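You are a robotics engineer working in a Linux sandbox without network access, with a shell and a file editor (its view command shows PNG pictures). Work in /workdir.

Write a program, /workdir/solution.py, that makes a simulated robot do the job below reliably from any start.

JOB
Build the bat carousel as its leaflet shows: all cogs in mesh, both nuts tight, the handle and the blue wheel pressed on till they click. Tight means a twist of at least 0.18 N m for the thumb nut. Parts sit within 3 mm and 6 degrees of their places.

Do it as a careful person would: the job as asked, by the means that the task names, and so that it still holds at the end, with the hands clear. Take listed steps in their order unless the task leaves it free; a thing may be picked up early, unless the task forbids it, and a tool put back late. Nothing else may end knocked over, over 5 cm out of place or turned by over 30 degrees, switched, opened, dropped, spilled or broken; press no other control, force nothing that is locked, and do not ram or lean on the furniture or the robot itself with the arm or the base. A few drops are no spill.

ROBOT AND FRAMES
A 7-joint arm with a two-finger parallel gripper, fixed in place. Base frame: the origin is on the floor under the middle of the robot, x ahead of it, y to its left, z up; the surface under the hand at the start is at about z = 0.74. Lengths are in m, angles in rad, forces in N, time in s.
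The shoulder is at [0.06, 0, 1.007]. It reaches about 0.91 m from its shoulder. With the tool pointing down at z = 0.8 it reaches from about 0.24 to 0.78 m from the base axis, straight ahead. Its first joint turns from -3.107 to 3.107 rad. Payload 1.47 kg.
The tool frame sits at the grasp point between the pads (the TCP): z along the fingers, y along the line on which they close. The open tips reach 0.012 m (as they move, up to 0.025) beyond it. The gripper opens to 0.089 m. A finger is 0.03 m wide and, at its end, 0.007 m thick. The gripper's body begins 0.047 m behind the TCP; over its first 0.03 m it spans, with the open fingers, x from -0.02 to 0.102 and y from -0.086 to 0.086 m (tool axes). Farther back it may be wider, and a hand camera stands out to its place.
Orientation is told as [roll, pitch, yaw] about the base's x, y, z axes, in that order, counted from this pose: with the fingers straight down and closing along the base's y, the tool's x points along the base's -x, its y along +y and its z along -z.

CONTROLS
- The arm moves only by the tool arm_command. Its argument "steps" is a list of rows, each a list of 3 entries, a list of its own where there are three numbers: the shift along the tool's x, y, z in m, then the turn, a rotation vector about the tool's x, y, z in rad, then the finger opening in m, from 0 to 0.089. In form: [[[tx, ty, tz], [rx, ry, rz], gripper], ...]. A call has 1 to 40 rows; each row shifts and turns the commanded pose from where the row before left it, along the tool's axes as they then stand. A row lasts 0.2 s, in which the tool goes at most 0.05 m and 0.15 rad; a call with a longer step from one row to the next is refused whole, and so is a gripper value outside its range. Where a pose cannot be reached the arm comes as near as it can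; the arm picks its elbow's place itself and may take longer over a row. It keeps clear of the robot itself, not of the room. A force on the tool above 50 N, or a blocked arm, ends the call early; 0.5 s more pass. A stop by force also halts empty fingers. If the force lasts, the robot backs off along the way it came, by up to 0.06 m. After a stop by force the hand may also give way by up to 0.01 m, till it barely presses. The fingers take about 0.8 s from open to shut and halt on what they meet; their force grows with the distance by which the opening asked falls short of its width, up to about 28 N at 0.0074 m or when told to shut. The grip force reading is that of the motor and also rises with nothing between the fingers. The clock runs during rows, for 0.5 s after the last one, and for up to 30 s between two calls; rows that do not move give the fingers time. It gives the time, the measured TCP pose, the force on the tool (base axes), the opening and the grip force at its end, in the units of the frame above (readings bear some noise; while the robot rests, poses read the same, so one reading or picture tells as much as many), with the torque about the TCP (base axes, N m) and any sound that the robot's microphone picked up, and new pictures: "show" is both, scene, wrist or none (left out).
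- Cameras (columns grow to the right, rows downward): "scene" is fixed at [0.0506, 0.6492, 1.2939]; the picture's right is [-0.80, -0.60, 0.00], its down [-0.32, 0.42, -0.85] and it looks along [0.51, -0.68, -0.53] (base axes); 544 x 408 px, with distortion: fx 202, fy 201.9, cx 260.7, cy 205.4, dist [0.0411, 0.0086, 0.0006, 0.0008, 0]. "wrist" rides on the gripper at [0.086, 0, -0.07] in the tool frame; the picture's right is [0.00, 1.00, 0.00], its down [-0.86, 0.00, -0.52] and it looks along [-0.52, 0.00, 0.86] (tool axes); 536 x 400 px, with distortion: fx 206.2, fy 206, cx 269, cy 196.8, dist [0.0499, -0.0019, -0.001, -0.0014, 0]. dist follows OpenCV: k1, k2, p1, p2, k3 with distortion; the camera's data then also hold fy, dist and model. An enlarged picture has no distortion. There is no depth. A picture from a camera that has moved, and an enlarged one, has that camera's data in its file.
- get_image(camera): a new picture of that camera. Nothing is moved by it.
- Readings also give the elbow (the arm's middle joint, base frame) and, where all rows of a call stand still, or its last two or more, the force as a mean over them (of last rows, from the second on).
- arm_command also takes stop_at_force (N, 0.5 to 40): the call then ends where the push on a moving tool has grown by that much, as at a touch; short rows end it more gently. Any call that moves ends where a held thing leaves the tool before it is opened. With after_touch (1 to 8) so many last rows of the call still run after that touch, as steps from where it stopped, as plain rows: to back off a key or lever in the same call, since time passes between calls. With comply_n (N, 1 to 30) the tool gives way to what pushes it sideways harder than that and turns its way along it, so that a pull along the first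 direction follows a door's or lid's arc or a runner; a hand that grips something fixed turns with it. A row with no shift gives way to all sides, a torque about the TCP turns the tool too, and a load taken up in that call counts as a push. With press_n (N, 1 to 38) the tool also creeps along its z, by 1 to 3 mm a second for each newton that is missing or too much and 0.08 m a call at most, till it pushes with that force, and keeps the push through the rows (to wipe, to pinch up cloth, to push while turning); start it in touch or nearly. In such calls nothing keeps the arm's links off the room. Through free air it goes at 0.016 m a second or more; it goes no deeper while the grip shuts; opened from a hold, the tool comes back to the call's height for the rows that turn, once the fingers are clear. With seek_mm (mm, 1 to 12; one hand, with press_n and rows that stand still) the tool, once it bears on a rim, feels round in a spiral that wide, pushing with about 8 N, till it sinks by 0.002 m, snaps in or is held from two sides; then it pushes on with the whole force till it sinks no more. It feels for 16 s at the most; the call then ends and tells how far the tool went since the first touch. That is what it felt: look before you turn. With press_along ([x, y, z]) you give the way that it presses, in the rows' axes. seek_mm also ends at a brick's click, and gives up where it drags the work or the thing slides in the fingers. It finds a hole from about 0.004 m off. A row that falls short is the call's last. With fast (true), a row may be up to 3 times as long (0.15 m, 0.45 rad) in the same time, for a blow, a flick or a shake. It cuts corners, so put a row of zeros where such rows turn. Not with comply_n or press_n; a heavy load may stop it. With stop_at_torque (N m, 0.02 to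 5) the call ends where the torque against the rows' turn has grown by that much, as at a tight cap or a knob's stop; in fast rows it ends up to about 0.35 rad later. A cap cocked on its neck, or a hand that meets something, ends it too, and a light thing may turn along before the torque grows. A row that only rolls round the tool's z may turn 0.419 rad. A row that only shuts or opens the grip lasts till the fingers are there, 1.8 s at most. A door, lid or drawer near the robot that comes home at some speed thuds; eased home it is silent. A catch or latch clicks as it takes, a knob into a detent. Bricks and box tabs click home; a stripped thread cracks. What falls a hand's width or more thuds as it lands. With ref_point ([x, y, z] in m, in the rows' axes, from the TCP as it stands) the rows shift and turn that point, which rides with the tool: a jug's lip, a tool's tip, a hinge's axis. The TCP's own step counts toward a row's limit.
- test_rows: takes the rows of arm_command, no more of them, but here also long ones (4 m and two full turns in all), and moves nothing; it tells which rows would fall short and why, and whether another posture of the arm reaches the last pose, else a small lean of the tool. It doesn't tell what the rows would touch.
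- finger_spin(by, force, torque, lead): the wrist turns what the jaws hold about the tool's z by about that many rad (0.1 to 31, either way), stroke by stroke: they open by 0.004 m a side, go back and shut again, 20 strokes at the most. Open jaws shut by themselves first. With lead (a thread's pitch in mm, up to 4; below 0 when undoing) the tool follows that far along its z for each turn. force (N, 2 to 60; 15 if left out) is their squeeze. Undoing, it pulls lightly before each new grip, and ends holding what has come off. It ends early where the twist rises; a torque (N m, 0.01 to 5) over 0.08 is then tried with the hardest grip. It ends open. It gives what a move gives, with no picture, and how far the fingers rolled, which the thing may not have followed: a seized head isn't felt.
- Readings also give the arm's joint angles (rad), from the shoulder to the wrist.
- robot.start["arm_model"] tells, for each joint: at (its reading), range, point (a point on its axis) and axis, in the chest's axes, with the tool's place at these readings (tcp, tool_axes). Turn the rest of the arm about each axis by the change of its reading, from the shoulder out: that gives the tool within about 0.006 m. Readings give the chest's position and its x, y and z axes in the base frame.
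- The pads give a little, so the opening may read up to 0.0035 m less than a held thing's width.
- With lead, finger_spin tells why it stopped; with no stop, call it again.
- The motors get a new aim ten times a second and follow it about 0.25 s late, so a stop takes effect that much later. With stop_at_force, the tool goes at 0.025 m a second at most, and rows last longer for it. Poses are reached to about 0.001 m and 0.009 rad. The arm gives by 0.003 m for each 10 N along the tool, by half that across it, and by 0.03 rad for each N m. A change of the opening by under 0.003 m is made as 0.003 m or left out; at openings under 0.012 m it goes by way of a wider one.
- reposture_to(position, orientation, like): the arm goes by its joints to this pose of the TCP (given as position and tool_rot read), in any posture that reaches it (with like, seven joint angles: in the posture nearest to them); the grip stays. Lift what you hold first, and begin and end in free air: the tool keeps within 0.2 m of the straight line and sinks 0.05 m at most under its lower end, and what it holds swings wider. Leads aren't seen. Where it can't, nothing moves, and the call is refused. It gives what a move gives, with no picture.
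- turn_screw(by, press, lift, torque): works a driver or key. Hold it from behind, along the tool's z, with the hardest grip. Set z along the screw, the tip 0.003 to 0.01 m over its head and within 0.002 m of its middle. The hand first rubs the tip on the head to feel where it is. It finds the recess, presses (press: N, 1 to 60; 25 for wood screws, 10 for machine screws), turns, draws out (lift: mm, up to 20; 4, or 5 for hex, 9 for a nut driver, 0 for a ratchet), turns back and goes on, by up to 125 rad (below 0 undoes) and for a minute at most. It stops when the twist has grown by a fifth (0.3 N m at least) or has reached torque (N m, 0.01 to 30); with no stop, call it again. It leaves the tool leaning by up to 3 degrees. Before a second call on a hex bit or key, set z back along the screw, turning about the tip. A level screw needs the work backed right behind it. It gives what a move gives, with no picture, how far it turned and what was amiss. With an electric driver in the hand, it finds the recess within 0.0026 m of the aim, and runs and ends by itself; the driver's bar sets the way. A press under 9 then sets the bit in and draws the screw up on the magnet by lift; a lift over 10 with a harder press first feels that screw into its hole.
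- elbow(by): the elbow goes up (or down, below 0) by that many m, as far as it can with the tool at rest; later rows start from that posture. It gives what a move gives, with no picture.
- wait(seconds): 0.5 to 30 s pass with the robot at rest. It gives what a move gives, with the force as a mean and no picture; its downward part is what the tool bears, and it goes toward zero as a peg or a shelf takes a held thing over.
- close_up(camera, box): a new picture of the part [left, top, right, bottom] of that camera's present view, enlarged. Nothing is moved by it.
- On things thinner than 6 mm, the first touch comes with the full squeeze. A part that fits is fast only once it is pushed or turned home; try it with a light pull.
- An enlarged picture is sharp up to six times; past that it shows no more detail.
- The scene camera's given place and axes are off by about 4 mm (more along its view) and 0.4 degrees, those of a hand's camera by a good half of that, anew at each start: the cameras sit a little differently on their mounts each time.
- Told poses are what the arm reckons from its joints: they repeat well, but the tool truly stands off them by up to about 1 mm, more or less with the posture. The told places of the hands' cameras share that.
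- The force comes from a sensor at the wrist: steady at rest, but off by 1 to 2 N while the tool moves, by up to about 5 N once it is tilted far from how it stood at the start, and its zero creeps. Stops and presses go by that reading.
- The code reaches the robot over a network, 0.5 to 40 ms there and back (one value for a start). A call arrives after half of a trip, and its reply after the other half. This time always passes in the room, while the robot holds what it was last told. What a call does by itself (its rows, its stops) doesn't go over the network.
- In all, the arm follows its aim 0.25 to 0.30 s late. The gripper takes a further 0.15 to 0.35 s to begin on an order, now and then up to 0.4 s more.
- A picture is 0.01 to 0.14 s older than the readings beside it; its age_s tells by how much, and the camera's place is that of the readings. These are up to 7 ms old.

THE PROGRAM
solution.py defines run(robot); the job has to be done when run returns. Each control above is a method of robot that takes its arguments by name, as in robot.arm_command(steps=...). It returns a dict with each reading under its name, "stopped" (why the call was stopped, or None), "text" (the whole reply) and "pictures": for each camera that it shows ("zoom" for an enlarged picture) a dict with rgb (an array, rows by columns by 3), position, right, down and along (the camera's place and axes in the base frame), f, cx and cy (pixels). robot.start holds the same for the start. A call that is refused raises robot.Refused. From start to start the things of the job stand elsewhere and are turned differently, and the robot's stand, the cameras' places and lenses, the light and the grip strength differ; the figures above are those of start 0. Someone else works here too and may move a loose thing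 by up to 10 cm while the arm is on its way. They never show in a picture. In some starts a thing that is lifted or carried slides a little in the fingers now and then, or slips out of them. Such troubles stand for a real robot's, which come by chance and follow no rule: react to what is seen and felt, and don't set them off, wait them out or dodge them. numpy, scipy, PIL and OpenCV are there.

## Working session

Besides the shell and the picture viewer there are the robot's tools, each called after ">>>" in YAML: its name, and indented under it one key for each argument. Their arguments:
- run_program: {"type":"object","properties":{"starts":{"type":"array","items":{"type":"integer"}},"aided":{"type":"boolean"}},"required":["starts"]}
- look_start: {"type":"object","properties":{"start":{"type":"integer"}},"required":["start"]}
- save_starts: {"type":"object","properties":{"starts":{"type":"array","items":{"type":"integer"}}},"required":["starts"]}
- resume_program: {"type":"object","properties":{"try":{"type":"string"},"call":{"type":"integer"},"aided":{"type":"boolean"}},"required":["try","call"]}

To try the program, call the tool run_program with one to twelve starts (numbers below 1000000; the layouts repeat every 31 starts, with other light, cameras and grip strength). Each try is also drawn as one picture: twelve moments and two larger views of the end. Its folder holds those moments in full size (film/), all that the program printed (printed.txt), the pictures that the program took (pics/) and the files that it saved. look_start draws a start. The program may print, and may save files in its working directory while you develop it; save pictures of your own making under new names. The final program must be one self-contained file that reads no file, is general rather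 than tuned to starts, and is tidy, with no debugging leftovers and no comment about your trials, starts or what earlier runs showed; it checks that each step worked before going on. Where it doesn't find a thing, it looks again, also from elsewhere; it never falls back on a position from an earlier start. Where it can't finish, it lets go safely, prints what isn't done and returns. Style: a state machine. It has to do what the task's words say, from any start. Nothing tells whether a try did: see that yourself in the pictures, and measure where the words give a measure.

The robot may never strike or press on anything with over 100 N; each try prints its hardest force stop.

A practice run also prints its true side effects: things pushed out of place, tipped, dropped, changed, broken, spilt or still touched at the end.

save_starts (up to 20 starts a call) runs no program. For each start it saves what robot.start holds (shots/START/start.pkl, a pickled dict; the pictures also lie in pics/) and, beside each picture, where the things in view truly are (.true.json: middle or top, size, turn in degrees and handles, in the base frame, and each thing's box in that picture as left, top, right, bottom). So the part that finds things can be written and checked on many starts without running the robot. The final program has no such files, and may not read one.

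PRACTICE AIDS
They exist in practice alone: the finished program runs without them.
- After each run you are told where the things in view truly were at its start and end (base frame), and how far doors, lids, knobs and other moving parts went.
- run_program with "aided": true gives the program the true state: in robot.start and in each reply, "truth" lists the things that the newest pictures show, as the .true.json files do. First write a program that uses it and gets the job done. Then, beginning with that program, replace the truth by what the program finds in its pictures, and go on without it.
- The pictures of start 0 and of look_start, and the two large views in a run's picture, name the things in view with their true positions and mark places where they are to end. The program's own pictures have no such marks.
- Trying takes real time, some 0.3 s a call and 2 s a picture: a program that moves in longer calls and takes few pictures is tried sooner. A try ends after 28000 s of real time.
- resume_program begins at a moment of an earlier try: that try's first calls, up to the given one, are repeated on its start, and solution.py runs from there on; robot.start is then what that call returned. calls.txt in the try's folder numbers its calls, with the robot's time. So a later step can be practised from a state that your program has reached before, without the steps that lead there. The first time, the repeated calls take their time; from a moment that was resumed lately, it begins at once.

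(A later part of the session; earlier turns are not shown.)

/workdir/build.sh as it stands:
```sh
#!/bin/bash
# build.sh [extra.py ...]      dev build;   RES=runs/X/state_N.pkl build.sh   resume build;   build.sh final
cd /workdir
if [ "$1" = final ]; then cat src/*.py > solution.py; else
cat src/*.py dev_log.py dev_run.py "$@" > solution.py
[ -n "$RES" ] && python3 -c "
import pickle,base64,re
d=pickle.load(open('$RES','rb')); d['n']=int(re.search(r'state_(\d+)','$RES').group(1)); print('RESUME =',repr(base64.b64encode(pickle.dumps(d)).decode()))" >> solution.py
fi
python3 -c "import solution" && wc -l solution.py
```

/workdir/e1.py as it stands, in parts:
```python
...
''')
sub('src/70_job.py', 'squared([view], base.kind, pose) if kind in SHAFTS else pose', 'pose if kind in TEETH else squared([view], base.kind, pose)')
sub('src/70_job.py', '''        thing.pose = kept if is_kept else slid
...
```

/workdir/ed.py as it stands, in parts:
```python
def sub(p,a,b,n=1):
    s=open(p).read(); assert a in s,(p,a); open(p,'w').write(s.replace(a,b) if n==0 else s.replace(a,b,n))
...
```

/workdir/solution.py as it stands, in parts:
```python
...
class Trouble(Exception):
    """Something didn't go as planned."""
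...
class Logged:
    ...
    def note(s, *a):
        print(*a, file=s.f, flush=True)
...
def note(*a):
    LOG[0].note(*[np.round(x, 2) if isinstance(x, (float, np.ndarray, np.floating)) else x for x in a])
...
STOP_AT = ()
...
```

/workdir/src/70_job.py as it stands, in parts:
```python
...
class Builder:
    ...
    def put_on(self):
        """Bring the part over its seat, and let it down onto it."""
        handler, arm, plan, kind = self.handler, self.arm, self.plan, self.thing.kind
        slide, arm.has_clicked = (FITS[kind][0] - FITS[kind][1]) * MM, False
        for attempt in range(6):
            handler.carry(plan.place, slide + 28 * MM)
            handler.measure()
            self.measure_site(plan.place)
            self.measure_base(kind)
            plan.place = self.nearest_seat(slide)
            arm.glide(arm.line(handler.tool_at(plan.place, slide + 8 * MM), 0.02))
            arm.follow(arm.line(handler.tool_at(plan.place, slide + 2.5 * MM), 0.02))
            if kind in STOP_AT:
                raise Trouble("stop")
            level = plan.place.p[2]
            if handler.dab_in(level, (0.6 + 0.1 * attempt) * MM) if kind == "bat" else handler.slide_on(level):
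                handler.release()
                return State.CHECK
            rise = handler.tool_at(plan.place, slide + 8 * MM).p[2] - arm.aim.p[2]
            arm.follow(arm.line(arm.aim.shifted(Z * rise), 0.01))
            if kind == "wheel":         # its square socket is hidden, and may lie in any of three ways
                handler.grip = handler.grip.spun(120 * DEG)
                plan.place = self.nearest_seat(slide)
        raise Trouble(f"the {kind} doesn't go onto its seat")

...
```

```bash
cd /workdir && cat src/50_scout.py src/30_vision.py
```

```text
class Scout:
    """Moves the hand about to find the plinth and the parts."""

    def __init__(self, arm):
        self.arm, self.eye = arm, Eye(arm)
        self.world = self.planner = self.board = None
        self.seats = []                 # those of the part that is being looked for again

    def travel(self, goal, opening=WIDE_OPEN, held=None, load=None):
        """Go to a pose in free air; with nothing held, the fingers take the opening on the way."""
        widest = self.arm.gap if held else max(opening, self.arm.gap)
        if not self.arm.glide(self.planner.way(goal, widest, held, load), None if held else opening):
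            raise Trouble("the arm was stopped on its way")
        if abs(self.arm.joints[2]) > 0.6:
            self.arm.call("elbow", by=0.1)

    def station(self, bearing, reach, height, side):
        """A pose from which the camera looks down and to the side."""
        place = self.arm.kinematics.shoulder[:2] + reach * np.array([math.cos(bearing), math.sin(bearing)])
        return Pose(np.r_[place, height], tool_axes(bearing + side * math.pi / 2))

    def sweep(self, side, reach=0.52):
        """Pictures of the whole table from high above."""
        stations = [self.station(b * DEG + (1 - side) * 0.08, reach, 1.05, side) for b in range(-55, 66, 20)]
        if math.dist(self.arm.aim.p, stations[0].p) > math.dist(self.arm.aim.p, stations[-1].p):
            stations.reverse()
        if self.world is None:
            self.arm.reposture(stations[len(stations) // 2])
        else:
            self.travel(stations[0])
        views = []
        for station in stations:
            self.arm.glide(self.arm.between(self.arm.aim, station), WIDE_OPEN)
            views += self.eye.strip()
        return Survey(views)

    def find_site(self, survey):
        """Find the plinth, and from it the camera's error on its mount and the rest of the fixed things."""
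        for guess in survey.plinth_guesses(0.74 - TABLE_TOP * MM):
            starts = [guess.shifted(np.array([x, y, 0]) * MM) for x in (-5, 5) for y in (-5, 5)]
            site = best_fit(survey.views, PLINTH, starts, (8, 5, 3, 2), (20, 20, 1, 0.1, 0.1, 5))
            if match(survey.views, PLINTH, site)[0] > 0.15 and self.calibrate(site, survey):
                break
        else:
            return False
        for view in survey.views:
            view.camera = view.told @ self.eye.lens
        self.board = survey.board_tint(site)
        self.world.leaflet = survey.leaflet(self.world.site)
        self.world.clutter = survey.clutter(self.world, self.board)
        return True

    def calibrate(self, site, survey):
        """Look at the plinth from all sides."""
        views = [view for view in survey.views if len(view.edges(PLINTH, site)[0]) > 50]
        for heading, lean in ((90, X * 17), (90, -Y * 28), (180, -Y * 28), (180, Y * 17), (270, Y * 23), (270, -X * 17)):
            R = tool_axes(heading * DEG, lean * DEG)
            self.arm.glide(self.arm.between(self.arm.aim, Pose(site.p + Z * 0.04 - R @ (0.02, 0, 0.115), R)))
            views += [self.eye.look(site((x, 0, 0.015)), 0.055) for x in (-0.07, 0.07)]
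        site, lens = calibrate(views, PLINTH, site, self.eye.lens)
        if match(views, PLINTH, site)[0] < 0.3:
            self.arm.glide(self.arm.between(self.arm.aim, self.station(0, 0.5, 1.05, 1)))
            return False
        self.eye.lens, self.world = lens, World(Pose(site.p, turn(Z * site.heading)))
        self.planner = Planner(self.arm, self.world)
        return True

    def vantage(self, point, ray, distance):
        """An easy pose from which the camera sees a point along a ray, clear of the fingers."""
        sight = CAMERA_MOUNT.R @ turn(X * 9 * DEG) @ Z
        axes = turn(ray * ROUND[:, None] * DEG) @ swing(sight, ray)
        places = point - ray * distance - axes @ CAMERA_MOUNT.p
        poses = [Pose(*pose) for pose in zip(places, axes)]
        costs = self.planner.awkwardness(places, axes) + [0.25 * turned(self.arm.aim, pose) for pose in poses]
        cloud, hand = self.world.cloud(), Hand.at(WIDE_OPEN)
        for k in np.argsort(costs):
            if self.world.is_free(poses[k], hand, cloud, 20 * MM) and self.planner.reaches([poses[k]]):
                return poses[k]
        return None

    def look_from(self, point, slant, radius, without=None, distance=0.25):
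        """A picture of a spot from above, aslant to the side by so many degrees."""
        bearing = self.arm.kinematics.bearing(point)
        outward = np.clip((math.dist(point[:2], self.arm.kinematics.shoulder[:2]) - 0.55) * 1.6, -0.15, 0.45)
        for more, farther in itertools.product((0, 0.2, 0.4), (0, 0.05, 0.1)):
            ray = turn(Z * bearing) @ unit(np.array([math.tan(outward + more), math.tan(slant * DEG), -1]))
            pose = self.vantage(point, ray, distance + farther)
            if pose:
                self.travel(pose)
                return self.eye.look(point, radius, self.world.screens(without))
        raise Trouble("no place to look from")

    def identify(self, point, kinds, side):
        """Look closely at a spot, and note the part of one of these kinds that lies there. Tells whether one does."""
        radius = max(MESHES[kind].radius for kind in kinds)
        views = [self.look_from(point, slant * side, radius + 25 * MM) for slant in (-8, 34)]
        floor = max(self.world.floor(point), self.world.level(BOARD_TOP))
        found = []
        for kind in kinds:
            ways = attitudes(kind, {"bridge": 0, "spacer": 90}.get(kind, 180))
            levels = (max(self.world.level(TABLE_TOP), point[2] - 0.045), max(floor, point[2] - 5 * MM))
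            starts = search(views, SKETCHES[kind], ways, point, levels)
            starts += [home for home in self.homes(kind) if math.dist(home.p[:2], point[:2]) < 0.025]
            found += [Thing(kind, fit(views, MESHES[kind], start)) for start in starts]
        for thing in sorted(filter(self.world.can_rest, found), key=lambda t: -evidence(views, t.mesh, t.pose))[:3]:
            thing.pose = squared(views, thing.kind, levelled(views, thing.mesh, thing.pose))
            if self.is_shown(thing, views, 0.48, 1, 90):
                heights = self.world.heights(thing)
                thing.pose.p[2] -= heights[heights > -2.5 * MM].min(initial=0)
                self.world.things.append(thing)
                return True
        return False

    def examine(self, point, kinds, side):
        """Identify a part that lies at a spot on the floor, or else on top of what stands there."""
        if self.identify(point, kinds, side):
            return
        cloud = self.world.cloud()
        top = cloud[np.linalg.norm((cloud - point)[:, :2], axis=1) < 0.03, 2].max(initial=0)
        if top > point[2]:
            self.identify(np.r_[point[:2], top], kinds, side)

    def has_colour(self, thing, views):
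        """Whether any of the views shows a thing's colour where it should be."""
        points = thing.cloud[::3]
        for view in views:
            mask = cv2.dilate(tinted(tints(view.rgb) - self.board, LOOKS[thing.kind][0]), np.ones((3, 3)))
            if np.sum(sample(view, mask, points)[1] > 0) > 0.08 * len(points):
                return True
        return False

    def is_shown(self, thing, views, least=0.42, sure=0.55, shortest=25):
        """Whether the views bear out a thing's edges and, unless that is beyond doubt, its colour."""
        share, length = match(views, thing.mesh, thing.pose)
        return share > least and length > shortest and (share > sure or self.has_colour(thing, views))

    def refit(self, thing, starts, slack):
        """Look at a part from where the hand is, and correct its pose. Tells whether it is there."""
        view = self.eye.look(starts[0](thing.mesh.middle), thing.mesh.radius + 7 * MM, self.world.screens(thing))
        seen = Thing(thing.kind, best_fit([view], thing.mesh, starts, (2, 1, 0.5), slack))
        if not self.is_shown(seen, [view]):
            return False
        thing.pose = seen.pose
        return True

    def homes(self, kind):
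        """The poses in which the board's holders, or the carousel, may carry a part of a kind."""
        spots = {"bat": [(x, y, BOARD_TOP) for x, y in BAT_HOLDERS], "bridge": [(0, 125, BOARD_TOP + 10)]}
        return [self.world.site @ Pose(np.array(spot) * MM) for spot in spots.get(kind, ())] + self.seats

    def missing(self, kind):
        return KIT.count(kind) - sum(thing.kind == kind for thing in self.world.things)

    def take_stock(self, survey, side, kinds, most_looks=7, at_home=False):
        """Look closely at what the survey shows of the parts that are missing."""
        for kind in kinds:
            tried = []
            while self.missing(kind) and len(tried) < most_looks:
                points = [home(MESHES[kind].middle) for home in self.homes(kind) if at_home]
                points = [point for point in points if not self.world.is_taken(point)]
                points += survey.sightings(kind, self.world, self.board)
                points = [point for point in points if all(math.dist(point, other) > 0.015 for other in tried)]
                if not points:
                    break
                tried.append(points[0])
                self.examine(points[0], [k for k in LOOKS if LOOKS[k][0] is LOOKS[kind][0] and self.missing(k)], side)

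    def glance(self, point, side):
        """Pictures of a spot's surroundings from high above."""
        reach = np.clip(math.dist(point[:2], self.arm.kinematics.shoulder[:2]), 0.45, 0.6)
        self.travel(self.station(self.arm.kinematics.bearing(point) - side * 0.02, reach, 1.05, side))
        return Survey(self.eye.strip())

    def find_again(self, kind, near, seats):
        """Look for a part that isn't where it was: round about that spot, then all over the table."""
        wanted, self.seats = self.missing(kind), seats
        if near is not None and self.world.is_taken(near) and self.identify(near, [kind], 1):
            return
        if near is not None:
            self.take_stock(self.glance(near, 1), 1, [kind], 2)
            if self.missing(kind) == wanted:
                self.examine(np.r_[near[:2], self.world.floor(near) + LOOKS[kind][2] * MM], [kind], 1)
        for side, reach in ((-1, 0.52), (1, 0.6)):
            if self.missing(kind) == wanted:
                self.take_stock(self.sweep(side, reach), side, [kind])
        if self.missing(kind) == wanted:
            raise Trouble(f"the {kind} isn't found")


# ---------------------------------------------------------------- seeing

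class View:
    """An enlarged picture of the hand camera, with the camera's corrected place."""

    def __init__(self, picture, lens, screens=()):
        axes = np.c_[picture["right"], picture["down"], picture["along"]]
        self.told = Pose(picture["position"], turn(turn_of(axes)))
        self.camera = self.told @ lens
        self.tool = self.told @ CAMERA_MOUNT.inverse()
        self.f, self.centre = picture["f"], np.array([picture["cx"], picture["cy"]])
        self.rgb = np.asarray(picture["rgb"], np.uint8)
        self.size = np.array(self.rgb.shape[1::-1])
        self.screens = list(screens)    # (mesh, pose) of things that may stand in the way
        self.slopes = self.slope_tensor(self.rgb, 1.1)

    @staticmethod
    def slope_tensor(rgb, blur):
        """Products of the gradients of brightness and of two colour differences, in units of their grain."""
        r, g, b = np.moveaxis(np.log(cv2.GaussianBlur(rgb.astype(np.float32), (0, 0), blur) + 25), 2, 0)
        tensor = np.zeros(r.shape + (3,), np.float32)
        for channel, floor in (((r + g + b) / 3, 0.004), (r - g, 0.002), ((r + g) / 2 - b, 0.003)):
            gy, gx = np.gradient(channel)
            grain = max(floor, 1.5 * np.median(np.hypot(gx, gy)))
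            tensor += np.dstack([gx * gx, gx * gy, gy * gy]) / grain ** 2
        return tensor

    def project(self, points):
        q = self.camera.local(points)
        return q[..., :2] / np.maximum(q[..., 2:], 1e-3) * self.f + self.centre

    def rays(self, pixels):
        q = (np.asarray(pixels, float) - self.centre) / self.f
        return np.concatenate([q, np.ones(q.shape[:-1] + (1,))], -1) @ self.camera.R.T

    def on_level(self, pixels, z):
        rays = self.rays(pixels)
        return self.camera.p + rays * (z - self.camera.p[2]) / np.minimum(rays[..., 2:], -1e-3)

    def pixel_size(self, point):
        return max(self.camera.local(point)[2], 0.03) / self.f

    def edges(self, mesh, pose, most=None, screened=True):
        """A thing's edge points in sight: places, pixels, normals in the picture, weights, outline flags."""
        index, outline = mesh.edges(pose.local(self.camera.p), most)
        points = pose(mesh.points[index])
        pixels = self.project(points)
        keep = np.all((pixels > 4) & (pixels < self.size - 5), 1)
        for screen, place in self.screens if screened else ():
            keep[keep] = ~screen.hides(place.local(points[keep]), place.local(self.camera.p))
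        index, outline, points, pixels = index[keep], outline[keep], points[keep], pixels[keep]
        along = self.project(points + mesh.tangents[index] @ pose.R.T * 0.1 * MM) - pixels
        seen = np.linalg.norm(along, axis=1) * self.pixel_size(pose(mesh.middle)) / (0.1 * MM)
        weights = mesh.lengths[index] / MM * np.minimum(seen, 1) * np.where(outline, 1, 0.5)
        return points, pixels, unit(along)[:, ::-1] * [1, -1], weights, outline

    def peaks(self, pixels, normals, reach):
        """The three likeliest edges across each model edge: offsets in pixels and strengths from 0 to 1."""
        steps = np.arange(-reach - 1, reach + 2, dtype=np.float32)
        spots = (pixels[:, None] + steps[:, None] * normals[:, None]).astype(np.float32)
        xx, xy, yy = np.moveaxis(cv2.remap(self.slopes, spots[..., 0], spots[..., 1], cv2.INTER_LINEAR), 2, 0)
        across = edge_strength(xx, xy, yy, normals[:, :1], normals[:, 1:])
        before, here, after = across[:, :-2], across[:, 1:-1], across[:, 2:]
        strength = np.where((here > before) & (here >= after), saturate(here), 0)
        offset = steps[1:-1] + 0.5 * (before - after) / np.minimum(before - 2 * here + after, -1e-3)
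        best = np.argsort(-strength * np.exp(-(steps[1:-1] / (1.2 * reach)) ** 2), 1)[:, :3]
        return np.take_along_axis(offset, best, 1), np.take_along_axis(strength, best, 1)


def edge_strength(xx, xy, yy, nx, ny):
    across = xx * nx * nx + 2 * xy * nx * ny + yy * ny * ny
    return np.sqrt(np.maximum(across - 3 * (xx + yy - across), 0))


def saturate(strength):
    excess = np.maximum(strength - 1.2, 0)
    return excess / (excess + 1.5)


def measure_edges(view, mesh, pose, reach):
    """For each edge point: how it moves with a shift and a turn of the thing, and the edges found near it."""
    points, pixels, normals, weights, _ = view.edges(mesh, pose)
    if len(points) == 0:
        return np.zeros((0, 3)), np.zeros((0, 3)), np.zeros((0, 3)), np.zeros((0, 3)), np.zeros(0), np.zeros(0)
    q = view.camera.local(points)
    size = q[:, 2] / view.f
    offsets, strengths = view.peaks(pixels, normals, max(3, math.ceil(reach / np.median(size))))
    ways = np.c_[normals, -np.sum(normals * q[:, :2], 1) / q[:, 2]] @ view.camera.R.T
    return points, ways, offsets * size[:, None], strengths, weights, size


def solve_edges(jacobian, offsets, strengths, weights, size, reach, stiffness, pull):
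    """The step that best brings the model's edges onto those found, held back by a prior."""
    step = np.zeros(jacobian.shape[1])
    for spread in np.geomspace(0.6, 0.25, 5) * reach:
        spread = np.maximum(spread, 0.8 * size)[:, None]
        likely = strengths * np.exp(-0.5 * ((offsets - (jacobian @ step)[:, None]) / spread) ** 2)
        total = likely.sum(1)
        target = (likely * offsets).sum(1) / (total + 1e-12)
        trust = weights * total / (total + 0.15) / (9 * spread[:, 0] ** 2)
        weighted = jacobian.T * trust
        step = np.linalg.solve(weighted @ jacobian + stiffness, weighted @ target + stiffness @ pull)
    return step


def fit(views, mesh, pose, reaches=(3, 1.5, 0.8, 0.5), slack=(10, 10, 10, 30, 30, 30), axes=np.eye(3)):
    """Refine a thing's pose on the edges in the views.

    reaches: how far to look for edges in each round, in mm. slack: how far the pose may be off,
    in mm along and degrees about the given axes.
    """
    prior, frame = pose, np.kron(np.eye(2), axes)
    stiffness = frame @ np.diag((np.array(slack) * np.repeat([MM, DEG], 3)) ** -2.0) @ frame.T
    for reach in reaches:
        middle = pose(mesh.middle)
        points, ways, *found = map(np.concatenate, zip(*(measure_edges(v, mesh, pose, reach * MM) for v in views)))
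        pull = np.r_[prior(mesh.middle) - middle, turn_of(prior.R @ pose.R.T)]
        step = solve_edges(np.c_[ways, np.cross(points - middle, ways)], *found, reach * MM, stiffness, pull)
        R = turn(step[3:]) @ pose.R
        pose = Pose(middle + step[:3] - R @ mesh.middle, R)
    return pose


def match(views, mesh, pose):
    """The share of a thing's edges that the views bear out, and their length in mm."""
    _, _, offsets, strengths, weights, size = map(
        np.concatenate, zip(*(measure_edges(view, mesh, pose, 0.5 * MM) for view in views)))
    spread = np.maximum(0.3 * MM, 1.2 * size)[:, None]
    found = (strengths * np.exp(-0.5 * (offsets / spread) ** 2)).max(1, initial=0)
    return found @ weights / (weights.sum() + 1e-9), weights.sum()


def calibrate(views, mesh, pose, lens):
    """Fit the pose of a thing seen from many sides together with the camera's error on its mount."""
    stiffness = np.diag(np.repeat([20 * MM, 10 * DEG, 4 * MM, 0.5 * DEG], 3) ** -2.0)
    for reach in (6, 5, 4, 3, 2, 1.5, 1, 0.6, 0.4):
        blocks = []
        for view in views:
            view.camera = camera = view.told @ lens
            points, ways, *found = measure_edges(view, mesh, pose, reach * MM)
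            own = np.c_[ways, np.cross(points - pose.p, ways)]
            mount = np.c_[ways @ camera.R, np.cross(points - camera.p, ways) @ camera.R]
            blocks.append([np.c_[own, -mount]] + found)
        pull = np.r_[np.zeros(6), -lens.p, -turn_of(lens.R)]
        step = solve_edges(*map(np.concatenate, zip(*blocks)), reach * MM, stiffness, pull)
        pose = Pose(pose.p + step[:3], turn(step[3:6]) @ pose.R)
        lens = lens @ Pose(step[6:9], turn(step[9:]))
    for view in views:
        view.camera = view.told @ lens
    return pose, lens


class EdgeMaps:
    """A view's edges on a coarse grid, by direction, for trying a thing in many places at once."""

    def __init__(self, view, point, cell, reach):
        self.view, self.span = view, math.ceil(reach / cell)
        self.scale = min(1.0, view.pixel_size(point) / cell)
        small = cv2.resize(view.rgb, None, fx=self.scale, fy=self.scale, interpolation=cv2.INTER_AREA)
        xx, xy, yy = np.moveaxis(View.slope_tensor(small, 0.7), 2, 0)
        known = np.zeros((8,) + xx.shape, np.uint8)     # edges of things that are accounted for
        for mesh, pose in view.screens[:-1]:
            way, y, x, _ = self.marks(mesh, pose, True)
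            for side in (-1, 0, 1):
                known[(way + side) % 8, y, x] = 1
        maps = []
        for a, taken in zip(np.arange(8) * math.pi / 8, known):
            found = saturate(edge_strength(xx, xy, yy, math.cos(a), math.sin(a)) / 2)
            found = np.where(cv2.dilate(taken, np.ones((3, 3))), np.minimum(found, 0.25), found)
            found = cv2.GaussianBlur(cv2.dilate(found, np.ones((2, 2))), (0, 0), 0.8)
            maps.append(np.pad(found - 0.25, self.span + 1))
        self.windows = np.lib.stride_tricks.sliding_window_view(np.array(maps), (2 * self.span + 1,) * 2, (1, 2))

    def cells(self, point, places):
        """Where in a score table the thing lands when it is moved from point to each place."""
        shift = np.round((self.view.project(places) - self.view.project(point)) * self.scale).astype(int)
        x, y = np.clip(shift + self.span, 0, 2 * self.span).T
        return y * (2 * self.span + 1) + x

    def marks(self, mesh, pose, screened):
        """A thing's edge points on the grid: their directions, rows, columns and weights."""
        _, pixels, normals, weights, _ = self.view.edges(mesh, pose, screened=screened)
        x, y = np.minimum(np.round(pixels * self.scale), np.floor(self.view.size * self.scale) - 1).astype(int).T
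        return np.round(np.arctan2(normals[:, 1], normals[:, 0]) * 8 / math.pi).astype(int) % 8, y, x, weights

    def scores(self, mesh, pose):
        way, y, x, weights = self.marks(mesh, pose, False)
        return weights.astype(np.float32) @ self.windows[way, y + 1, x + 1].reshape(len(x), -1) if len(x) else 0


def search(views, mesh, attitudes, point, levels, reach=22 * MM, cell=0.9 * MM, keep=6):
    """The likeliest poses of a thing whose middle is near point and whose foot is between two levels."""
    maps = [EdgeMaps(view, point, cell, 1.5 * reach) for view in views]
    steps = np.arange(-reach, reach + 1e-6, 1.3 * cell)
    heights = np.arange(levels[0], levels[1] + mesh.radius, 1.3 * cell)
    x, y, z = np.meshgrid(point[0] + steps, point[1] + steps, heights, indexing="ij")
    places = np.stack([x, y, z], -1)
    cells = [m.cells(point, places.reshape(-1, 3)).reshape(x.shape) for m in maps]
    found = []
    for R in attitudes:
        foot = heights + ((mesh.corners - mesh.middle) @ R[2]).min()
        layers = np.flatnonzero((foot > levels[0] - cell) & (foot < levels[1] + cell))
        pose = Pose(point - R @ mesh.middle, R)
        tables = [(m.scores(mesh, pose), c[:, :, layers]) for m, c in zip(maps, cells)]
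        total = sum(table[c] if np.ndim(table) else 0.0 * c for table, c in tables)
        i, j, k = np.unravel_index(total.argmax(), total.shape)
        found.append((total[i, j, k], Pose(places[i, j, layers[k]] - R @ mesh.middle, R)))
    best = []
    for _, pose in sorted(found, key=lambda item: -item[0]):
        if len(best) < keep and all(np.linalg.norm(turn_of(pose.R @ other.R.T)) > 8 * DEG for other in best):
            best.append(pose)
    return best
```

```bash
cd /workdir && cat dev_log.py dev_run.py x_drop.py lg.py ed.py st.py t_cover.py t_dbg.py
```

```text
# ---- dev only
import pickle, time as _time
MAX_CALLS = 1300
class Logged:
    def __init__(s, robot):
        s._r = robot; s.start = robot.start; s.Refused = robot.Refused; s.f = open('log.txt', 'w'); s.n = s.count = 0; s.last = robot.start
    def note(s, *a):
        print(*a, file=s.f, flush=True)
    def __getattr__(s, name):
        def call(**k):
            s.n += 1; s.count += 1
            if s.count > MAX_CALLS: raise SystemExit('dev call cap')
            brief = {a: (len(v) if a == 'steps' else np.round(v, 4).tolist() if isinstance(v, (list, float)) else v) for a, v in k.items()}
            if 'steps' in k: brief['sum'] = (np.sum([r[0] for r in k['steps']], 0) * 1000).round(1).tolist(); brief['g'] = round(k['steps'][-1][2] * 1000, 1)
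            try: r = getattr(s._r, name)(**k)
            except s.Refused as e:
                s.n -= 1; s.note('   REFUSED', name, brief, e); raise
            s.last = r
            if name in ('close_up', 'get_image'): return r
            known = ('time_s', 'position', 'tool_rot', 'force:', 'wrist_torque', 'finger_gap', 'grip_force', 'joint angles', 'elbow:', 'chest')
            extra = ' | '.join(l for l in r['text'].split('\n') if not l.startswith(known + ('joints allow', 'mean force', 'truth')) and l.strip())
            s.note(f'   #{s.n}', name.replace('arm_command', 'arm'), str(brief).replace("'", ''), '->', r.get('position'), 'F', r.get('force'), 'gap', r.get('finger_gap'), 'j', np.round(r.get('joint angles', [0] * 7), 1)[[2, 5, 6]], extra)
            return r
        return call

import os
VIEWS = []; LOG = [None]
def note(*a):
    LOG[0].note(*[np.round(x, 2) if isinstance(x, (float, np.ndarray, np.floating)) else x for x in a])
def flush_views(keep=2):
    while len(VIEWS) > keep:
        v = VIEWS.pop(0)
        if not v.drawn and v.n > 0 and False: continue
        im = v.rgb[:, :, ::-1].copy()
        for m, p in v.drawn.values():
            for u in v.edges(m, p)[1]: cv2.circle(im, tuple(int(a) for a in u * 16), 10, (255, 255, 0), -1, cv2.LINE_AA, 4)
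        cv2.putText(im, str(v.n), (4, 18), 0, 0.6, (255, 255, 255), 2)
        cv2.imwrite(f'ov_{v.n:04d}.jpg', im)
_frame = Eye.frame
def frame(self, *a, **k):
    flush_views(14); v = _frame(self, *a, **k); v.drawn = {}; v.n = LOG[0].n; VIEWS.append(v); return v
Eye.frame = frame
def _record(f):
    def g(views, mesh, *a, **k):
        p = f(views, mesh, *a, **k)
        for v in views:
            if hasattr(v, 'drawn'): v.drawn[id(mesh)] = (mesh, p)
        return p
    return g
fit = _record(fit); best_fit = _record(best_fit)
def fmt(p):
    return f'[{p.p[0]/MM:.1f} {p.p[1]/MM:.1f} {p.p[2]/MM:.1f}] tilt {p.tilt/DEG:.1f} head {p.heading/DEG:.1f}'
NAMES = {'spacer': 'spacer pillar', 'bridge': 'bridge bar', 'bat': 'flying bat', 'nut': 'thumb nut', 'handle': 'winding handle', 'wheel': 'bat wheel'}
def true_off(thing):
    T = [t for t in LOG[0].last.get('truth') or [] if t['name'] == NAMES.get(thing.kind, thing.kind)]
    if not T: return ''
    t = min(T, key=lambda t: math.dist(t['centre'], thing.middle))
    return f"true {np.round((t['centre'] - thing.middle) / MM).astype(int).tolist()} tilt {t.get('tilt')} yaw {wrap(t.get('yaw', 0) - thing.pose.heading / DEG, 360):.0f}"
_shown = Scout.is_shown
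def is_shown(self, thing, views, *a, **k):
    ok = _shown(self, thing, views, *a, **k)
    note('  shown' if ok else '  NOT shown', thing.kind, fmt(self.world.site.inverse() @ thing.pose), '%.2f/%.0f' % match(views, thing.mesh, thing.pose), 'pic', views[-1].n, true_off(thing))
    return ok
Scout.is_shown = is_shown

STOP_AT = ()
import traceback
def dump(b, tag):
    W = b.world
    if W is None: return
    P = lambda p: None if p is None else (p.p, p.R)
    pickle.dump(dict(site=P(W.site), leaf=P(W.leaflet), clutter=W.clutter, things=[(t.kind, P(t.pose), t in b.carousel.parts) for t in W.things],
        parts=[W.things.index(t) for t in b.carousel.parts], lens=P(b.scout.eye.lens), board=b.scout.board, aim=P(b.arm.aim), error=P(b.arm.error), opening=b.arm.opening,
        start={k: (v if k != 'pictures' else {'wrist': {a: (c if a != 'rgb' else np.zeros((400, 536, 0))) for a, c in v['wrist'].items()}}) for k, v in b.start.items() if k != 'truth'}), open(f'state_{tag}.pkl', 'wb'))
def restore(robot, blob):
    import base64
    d = pickle.loads(base64.b64decode(blob)); now = robot.start; robot.start = d['start']; robot.n = d.get('n', 0)
    b = Builder(robot); b.start = d['start']; b.arm.reply = now; b.arm.aim = Pose(*d['aim']); b.arm.error = Pose(*d['error']); b.arm.opening = d['opening']
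    W = b.world = b.scout.world = World(Pose(*d['site'])); W.leaflet = Pose(*d['leaf']); W.clutter = d['clutter']
    for k, p, f in d['things']: W.things.append(Thing(k, Pose(*p))); W.things[-1].fitted = f
    b.planner = b.scout.planner = Planner(b.arm, W); b.carousel = Carousel(W); b.carousel.parts = [W.things[i] for i in d['parts']]
    b.handler = Handler(b.scout); b.scout.eye.lens = Pose(*d['lens']); b.scout.board = d['board']
    return b
def _trace(name):
    f = getattr(Builder, name)
    def g(self):
        if name == 'choose': dump(self, f'{LOG[0].n:04d}')
        t0 = _time.process_time()
        if name not in ('choose', 'tick_off'): note(f'== {name} {self.thing.kind if self.thing else ""} (after call {LOG[0].n})')
        try: r = f(self)
        except Trouble as e:
            note('TROUBLE', e)
            if str(e) == 'stop': EXPERIMENT(self); raise SystemExit('stop')
            raise
        if name == 'choose' and r is State.PICK:
            p = self.plan; a, c = self.thing.pose @ p.hold, p.place @ p.hold
            note(f'== choose (call {LOG[0].n}) {self.thing.kind} direct={self.direct} w{p.width/MM:.0f} open{p.opening/MM:.0f} cost {p.cost:.2f} lean {180-a.tilt/DEG:.0f}->{180-c.tilt/DEG:.0f} tip', p.hold([0, 0, tip_reach(p.width)]) / MM, f'cpu {_time.process_time()-t0:.1f}')
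        return r
    setattr(Builder, name, g)
for _s in State:
    if hasattr(Builder, _s.value): _trace(_s.value)
RESUME = None
def truth(b, *names):
    r = b.arm.robot.get_image(camera="wrist")
    for t in r.get("truth", []):
        if any(n in t["name"] for n in names) and math.dist(t["centre"][:2], b.arm.pose.p[:2]) < 0.09: note("   truth", t["name"], np.round(b.world.site.local(t["centre"]) / MM, 1), "yaw", t.get("yaw"), "tilt", t.get("tilt"))
def where(b): note("  at", fmt(b.world.site.inverse() @ b.arm.pose @ b.handler.grip), "torque", b.arm.reply["wrist_torque"])
def EXPERIMENT(b): pass
def run(robot):
    robot = LOG[0] = Logged(robot); t0 = _time.process_time(); b = None
    try:
        if RESUME: b = restore(robot, RESUME); b.run(State.CHOOSE)
        else: b = Builder(robot); b.start = robot.start; b.run()
    except (Exception, SystemExit):
        note(traceback.format_exc()); print(traceback.format_exc()[-400:])
    finally:
        flush_views(0); print('parts', len(b.carousel.parts) if b and b.carousel else 0, 'cpu', round(_time.process_time() - t0))

# ---- dev only: let parts fall in mid-carry, to exercise the recovery
MAX_CALLS = 2500
DROP = dict(p=0.6, kinds=set(KIT), done=collections.Counter(), rng=None)
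_carry = Handler.carry
def carry(self, place, above):
    D = DROP
    if D['rng'] is None: D['rng'] = np.random.default_rng(int(abs(self.world.site.p[0]) * 1e7) % 100000)
    key = id(self.thing) if False else (self.thing.kind, len([1 for t in self.world.things if False]))
    if self.thing.kind in D['kinds'] and D['done'][self.thing.kind] < KIT.count(self.thing.kind) and math.dist(self.arm.aim.p[:2], place.p[:2]) > 0.03:
        D['done'][self.thing.kind] += 1
        if D['rng'].random() < D['p']:
            corners = self.grip(self.thing.mesh.corners)
            way = self.scout.planner.way(self.tool_at(place, above), self.arm.gap, self.thing, np.array([corners.min(0), corners.max(0)]))
            k = 1 + int(D['rng'].random() * len(way) * 0.9); was = self.arm.opening
            self.arm.follow(way[:k]); self.arm.set_opening(self.arm.gap + 0.012); self.arm.set_opening(was)
            note('DROPPED', self.thing.kind, fmt(self.world.site.inverse() @ self.arm.pose @ self.grip))
            raise Trouble('dropped on purpose')
    return _carry(self, place, above)
Handler.carry = carry
import sys,re,glob
# lg.py run [from [to]] [-c]  (-c: no call lines); run = 024_start1 or 023
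a=[x for x in sys.argv[1:] if x not in ('-c','-n')]; L=open((glob.glob(f'runs/{a[0]}/log.txt') or glob.glob(f'runs/{a[0]}*/log.txt'))[0]).read().split('\n'); on=len(a)<2
for l in L:
    if not on and re.search(a[1],l): on=True
    elif on and len(a)>2 and re.search(a[2],l): break
    if not on or re.match(r'(position|tool_rot|joint|elbow|chest|time_s|force|mean force|wrist_torque|finger_gap|grip_force)',l): continue
    if '-n' in sys.argv and 'NOT shown' in l: continue
    if '-c' in sys.argv and l.startswith('   #') and not re.search('stopped|heard|reach|REFUS|seek',l): continue
    l=re.sub('the force on the tool changed by.*?asked','FORCE',l); l=re.sub('; the commanded pose now[^|]*','',l); l=re.sub(r'press_along: \[.*?\], ','',l); l=re.sub(r' j \[.*?\]','',l)
    l=l.replace('the tool went since the first touch:','went').replace('stop_at_force','saf').replace('steps: ','n').replace('stopped in row','stop@')
    l=re.sub(r'\s+',' ',l)
    if '-c' in sys.argv: l=re.sub(r'sum: \[.*?\], ','',l)
    print(l[:240])
def sub(p,a,b,n=1):
    s=open(p).read(); assert a in s,(p,a); open(p,'w').write(s.replace(a,b) if n==0 else s.replace(a,b,n))
def between(p,a,b,new):
    s=open(p).read(); i=s.index(a); j=s.index(b,i) if b else len(s); open(p,'w').write(s[:i]+new+s[j:])
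from vt import *
class Fake:
    def __init__(s, start): s.start = start
def note(*a): print(*a)
def fmt(p): return f'[{p.p[0]/MM:.1f} {p.p[1]/MM:.1f} {p.p[2]/MM:.1f}] tilt {p.tilt/DEG:.1f} head {p.heading/DEG:.1f}'
def state(path):
    d = pickle.load(open(path, 'rb')); b = Builder(Fake(d['start'])); b.arm.aim = Pose(*d['aim'])
    W = b.world = b.scout.world = World(Pose(*d['site'])); W.leaflet = Pose(*d['leaf']); W.clutter = d['clutter']
    for k, p, f in d['things']: W.things.append(Thing(k, Pose(*p))); W.things[-1].fitted = f
    b.planner = b.scout.planner = Planner(b.arm, W); b.carousel = Carousel(W); b.handler = Handler(b.scout); b.carousel.parts = [W.things[i] for i in d['parts']]
    return b
from t_fall import *
import warnings; warnings.simplefilter('ignore')
F=pickle.load(open('data/falls0.pkl','rb'))+pickle.load(open('data/falls1.pkl','rb'))
part,parts=map(int,sys.argv[1].split('/')); kinds=sys.argv[2].split(',') if len(sys.argv)>2 and sys.argv[2]!='all' else None
only=[int(a) for a in sys.argv[3:]]
for n,(f,i,p,R) in enumerate(F):
    if only and n not in only or not only and n%parts!=part: continue
    b=state(f); th=b.world.things[i]; th.pose=Pose(p,R); S=b.world.site.inverse()
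    if kinds and th.kind.split()[0] not in kinds: continue
    b.world.things=[t for t in b.world.things if t is th or t.kind!=th.kind or t in b.carousel.parts] if th.kind!='bat' else b.world.things
    if th.kind=='bat':
        for t in b.world.things:
            if t.kind=='bat' and t is not th and t not in b.carousel.parts: t.kind='other'; CLOUDS['other']=CLOUDS['bat']; HULLS['other']=[]
    if th.kind=="bridge" and th.pose.tilt>1.58: th.pose=th.pose@Pose(Z*7.95*MM)@FLIP
    if not -330<(S@th.pose).p[1]/MM<330: continue
    txt=f'{n} {th.kind} {fmt(S@th.pose)}'; t0=time.time(); res='LOOP'
    for k in range(6):
        try: s=b.choose()
        except Trouble as e: res='FAIL'; break
        if s is State.DRAG:
            try: T,sh=b.planner.drag(th)
            except Trouble: res='FAIL'; break
            th.pose=settle(b.world,th,th.pose.shifted(sh*0.8+Z*0.001)); txt+=f' | drag {np.round(S.R@sh/MM)[:2]}'; continue
        if s is not State.PICK: res='ok '+s.value; break
        pl=b.plan; txt+=f' | w{pl.width/MM:.0f} c{pl.cost:.1f} {180-(th.pose@pl.hold).tilt/DEG:.0f}>{180-(pl.place@pl.hold).tilt/DEG:.0f}'
        if b.direct: res='ok'; break
        th.pose=settle(b.world,th,pl.place.shifted(Z*0.0005)); txt+=f' t{pl.place.tilt/DEG:.0f}>{th.pose.tilt/DEG:.0f}'
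    print(res,txt,f'{time.time()-t0:.0f}s',flush=True)
from t_fall import *
F=pickle.load(open('data/falls0.pkl','rb'))+pickle.load(open('data/falls1.pkl','rb'))
def case(n):
    f,i,p,R=F[n]; b=state(f); b.thing=th=b.world.things[i]; th.pose=Pose(p,R); return b,th
b,th=case(227); P=b.planner
off,ax,w,c=holds('nut'); st=P.stances('nut',[th.pose])[0][0]; print(np.unique(np.round(st[np.isfinite(st)])))
pl=b.resting_places('side'); le,rows=P.stances('nut',[p for p,_ in pl]); print(le.shape,[np.unique(np.round(l[np.isfinite(st)]))[:4] for l in le])
b,th=case(114); P=b.planner; print(len(b.carousel.parts))
off,ax,w,c=holds('bat'); cloud=b.world.cloud(th)
for i in np.flatnonzero(w>0.03):
    h=Pose(off[i],ax[i]); ok=[(round(180-(s@h).tilt/DEG),int(b.world.is_free(s@h,Hand.at(w[i]+0.006),cloud,0.0015)),int(P.suits(s@h,[w[i]],cloud[:0],0.0015,0.042))) for s,_ in b.carousel.seats('bat')]
    if 25<ok[0][0]<62: print(ok,np.round(P.stances('bat',[th.pose])[0][0][i]),end=';')
```

```bash
cd /workdir && cat t_fall.py; ls runs | tail -30; df -h . | tail -1
```

```text
"""Offline: let parts fall in a model of the scene built from my own meshes; save the poses they come to rest in."""
from st import *
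import mujoco
def hulls(solids):
    out=[]
    for s in solids:
        v=np.unique(s.reshape(-1,3).round(3),axis=0)
        if np.ptp(v,axis=0).min()>0.5: out.append(v*MM)
    return out
HULLS={k:hulls(s) for k,s in SOLIDS.items()}; HULLS['plinth']=hulls(plinth_solids()); HULLS['fix']=hulls(fixture_solids())
ASSET=''.join(f'<mesh name="{k}{i}" vertex="{" ".join("%.5f"%a for a in v.ravel())}"/>' for k,H in HULLS.items() for i,v in enumerate(H))
def quat(R): q=Rotation.from_matrix(R).as_quat(); return np.r_[q[3],q[:3]]
def body(k,p,free=False):
    return f'<body pos="{" ".join(map(str,p.p))}" quat="{" ".join(map(str,quat(p.R)))}">'+('<freejoint/>' if free else '')+''.join(f'<geom type="mesh" mesh="{k}{i}"/>' for i in range(len(HULLS[k])))+'</body>'
def settle(W,thing,pose,vel=(0,0,0),spin=(0,0,0),T=2.0):
    S=W.site.inverse()
    xml=f'''<mujoco><option timestep="0.001" cone="elliptic"/><default><geom condim="6" friction="0.6 0.002 0.0002" solref="0.004 0.7"/></default><asset>{ASSET}</asset><worldbody>
    <geom type="plane" size="2 2 1" pos="0 0 {TABLE_TOP*MM}"/><geom type="box" size="0.33 0.15 0.0045" pos="0 0.075 {(BOARD_TOP-4.5)*MM}"/><geom type="box" size="0.12 0.045 0.005" pos="0 0 -0.018"/>'''
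    xml+=body(thing.kind,S@pose,True)+body('plinth',Pose())+body('fix',Pose())+''.join(body(t.kind,S@t.pose) for t in W.things if t is not thing)+'</worldbody></mujoco>'
    m=mujoco.MjModel.from_xml_string(xml); d=mujoco.MjData(m); d.qvel[:3]=S.R@np.array(vel); d.qvel[3:6]=spin
    mujoco.mj_step(m,d,int(T/0.001))
    q=d.qpos[3:7]; return W.site@Pose(d.qpos[:3],Rotation.from_quat(np.r_[q[1:],q[0]]).as_matrix())
if __name__=='__main__':
    rng=np.random.default_rng(int(sys.argv[1])); out=[]
    files=sorted(glob.glob('runs/026_start*/state_*.pkl')); files=files[int(sys.argv[1])::2]
    for f in files:
        b=state(f)
        try:
            if b.choose() is not State.PICK: continue
            th,pl=b.thing,b.plan; tool=th.pose@pl.hold; grip=pl.hold.inverse(); b.arm.aim=tool.shifted(Z*0.05)
            c=grip(th.mesh.corners); above=(FITS[th.kind][0]-FITS[th.kind][1]+28)*MM if b.direct else 0.022
            way=[b.arm.aim]+b.planner.way(pl.place.shifted(Z*above)@pl.hold,pl.width,th,np.array([c.min(0),c.max(0)]))
        except Trouble as e: print(f,e); continue
        for n in range(4):
            if n==0: T,v=tool.shifted(Z*rng.uniform(0.015,0.05)),Z*0.05
            else:
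                u=rng.uniform(0,len(way)-1); k=int(u); T=blend(way[k],way[k+1],u-k); v=(way[k+1].p-way[k].p)/0.2
            p=settle(b.world,th,T@grip,v,rng.normal(0,1.5,3)); out.append((f,b.world.things.index(th),p.p,p.R))
    pickle.dump(out,open(f'data/falls{sys.argv[1]}.pkl','wb')); print(len(out))
024_start10
024_start11
024_start12
024_start2
024_start3
024_start4
024_start5
024_start6
024_start7
024_start8
024_start9
025_start3
026_start1
026_start12
026_start13
026_start14
026_start15
026_start16
026_start17
026_start18
026_start19
026_start2
026_start6
026_start8
027_start20
027_start21
027_start22
027_start23
027_start24
027_start25
/dev/vda        252G  4.7G   77G   6% /
```

```bash
cd /workdir && python3 - <<'E'
from ed import *
sub('src/70_job.py','''            if kind in STOP_AT:
                raise Trouble("stop")
''','')
sub('build.sh','then cat src/*.py > solution.py;','then cat src/*.py | grep -v "^ *note(" > solution.py;')
E
cat vt.py; ./build.sh && time python3 t_cover.py 0/1 all 208 209 211 458 578 83 145 242 135 170 43 544
```

```text
import pickle,time,sys
from mont import mont
import glob
for f in sorted(glob.glob('src/*.py')): exec(compile(open(f).read(),f,'exec'))
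np.set_printoptions(precision=2,suppress=True,linewidth=160)
STARTS=(0,1,3,4,7,8,11,13,22,24,25,26)
KIND={'spacer pillar':'spacer','bridge bar':'bridge','flying bat':'bat','thumb nut':'nut','winding handle':'handle','bat wheel':'wheel'}
def overlay(v,m,pose):
    im=v.rgb[:,:,::-1].copy()
    for u in v.edges(m,pose)[1]: cv2.circle(im,tuple(int(a) for a in u*16),12,(255,255,0),-1,cv2.LINE_AA,4)
    return im
def load(s):
    D,T=pickle.load(open(f'data/D{s}.pkl','rb'))
    b=[t for t in T if t['name']=='bridge bar'][0]['centre']
    return D,T,Pose([b[0]-0.125,b[1],0.7707],turn(-Z*np.pi/2))
2136 solution.py
LOOP 43 nut [220.3 -4.4 -8.0] tilt 180.0 head 17.8 | w27 c2.1 0>0 t180>180 | w27 c2.1 0>0 t180>180 | w27 c2.1 0>0 t180>180 | w27 c2.1 0>0 t180>180 | w27 c2.1 0>0 t180>180 | w27 c2.1 0>0 t180>180 6s
LOOP 83 bat [153.3 47.7 -17.9] tilt 92.0 head -3.2 | w6 c3.1 2>0 t90>92 | w6 c1.5 2>0 t90>92 | w6 c1.5 2>0 t90>92 | w6 c1.5 2>0 t90>92 | w6 c1.5 2>0 t90>92 | w6 c1.5 2>0 t90>92 4s
LOOP 135 nut [20.3 138.4 -8.0] tilt 180.0 head 95.2 | w27 c2.1 0>0 t180>180 | w27 c2.1 0>0 t180>180 | w27 c2.1 0>0 t180>180 | w27 c2.1 0>0 t180>180 | w27 c2.1 0>0 t180>180 | w27 c2.1 0>0 t180>180 5s
FAIL 145 bat [75.9 43.4 3.9] tilt 92.0 head -84.2 8s
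LOOP 170 nut [-82.5 -34.5 13.8] tilt 179.9 head -151.7 | w27 c2.9 0>0 t180>180 | w27 c2.1 0>0 t180>180 | w27 c2.1 0>0 t180>180 | w27 c2.1 0>0 t180>180 | w27 c2.1 0>0 t180>180 | w27 c2.1 0>0 t180>180 5s
LOOP 208 bat [211.0 175.2 -17.9] tilt 92.0 head 117.5 | w34 c6.2 13>15 t90>92 | w6 c1.5 2>0 t90>92 | w6 c1.5 2>0 t90>92 | w6 c1.5 2>0 t90>92 | w6 c1.5 2>0 t90>92 | w6 c1.5 2>0 t90>92 2s
LOOP 209 bat [93.0 60.8 -20.4] tilt 31.3 head -167.1 | drag [ 9. 34.] | drag [18. 30.] | w6 c1.4 2>0 t90>92 | w6 c1.5 2>0 t90>92 | w6 c1.5 2>0 t90>92 | w6 c1.5 2>0 t90>92 3s
LOOP 211 bat [-9.0 29.3 45.5] tilt 179.9 head 36.0 | w6 c9.5 30>60 t90>92 | w6 c1.5 2>0 t90>92 | w6 c1.5 2>0 t90>92 | w6 c1.5 2>0 t90>92 | w6 c1.5 2>0 t90>92 | w6 c1.5 2>0 t90>92 3s
FAIL 242 bat [40.4 66.7 -19.2] tilt 71.0 head 11.7 5s
LOOP 458 bat [189.2 189.1 -17.9] tilt 92.0 head 68.5 | w6 c1.5 2>0 t90>92 | w6 c1.5 2>0 t90>92 | w6 c1.5 2>0 t90>92 | w6 c1.5 2>0 t90>92 | w6 c1.5 2>0 t90>92 | w6 c1.5 2>0 t90>92 2s
LOOP 544 nut [-107.1 39.4 13.8] tilt 179.9 head 174.5 | w27 c2.6 0>0 t180>180 | w27 c2.1 0>0 t180>180 | w27 c2.1 0>0 t180>180 | w27 c2.1 0>0 t180>180 | w27 c2.1 0>0 t180>180 | w27 c2.1 0>0 t180>180 5s
LOOP 578 bat [21.3 -122.2 -26.8] tilt 92.0 head -8.9 | drag [34. -9.] | drag [34. -9.] | drag [34. -9.] | w6 c1.5 2>0 t90>92 | w6 c1.5 2>0 t90>92 | w6 c1.5 2>0 t90>92 3s
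real	0m50.670s
user	1m22.031s
sys	0m0.371s
```

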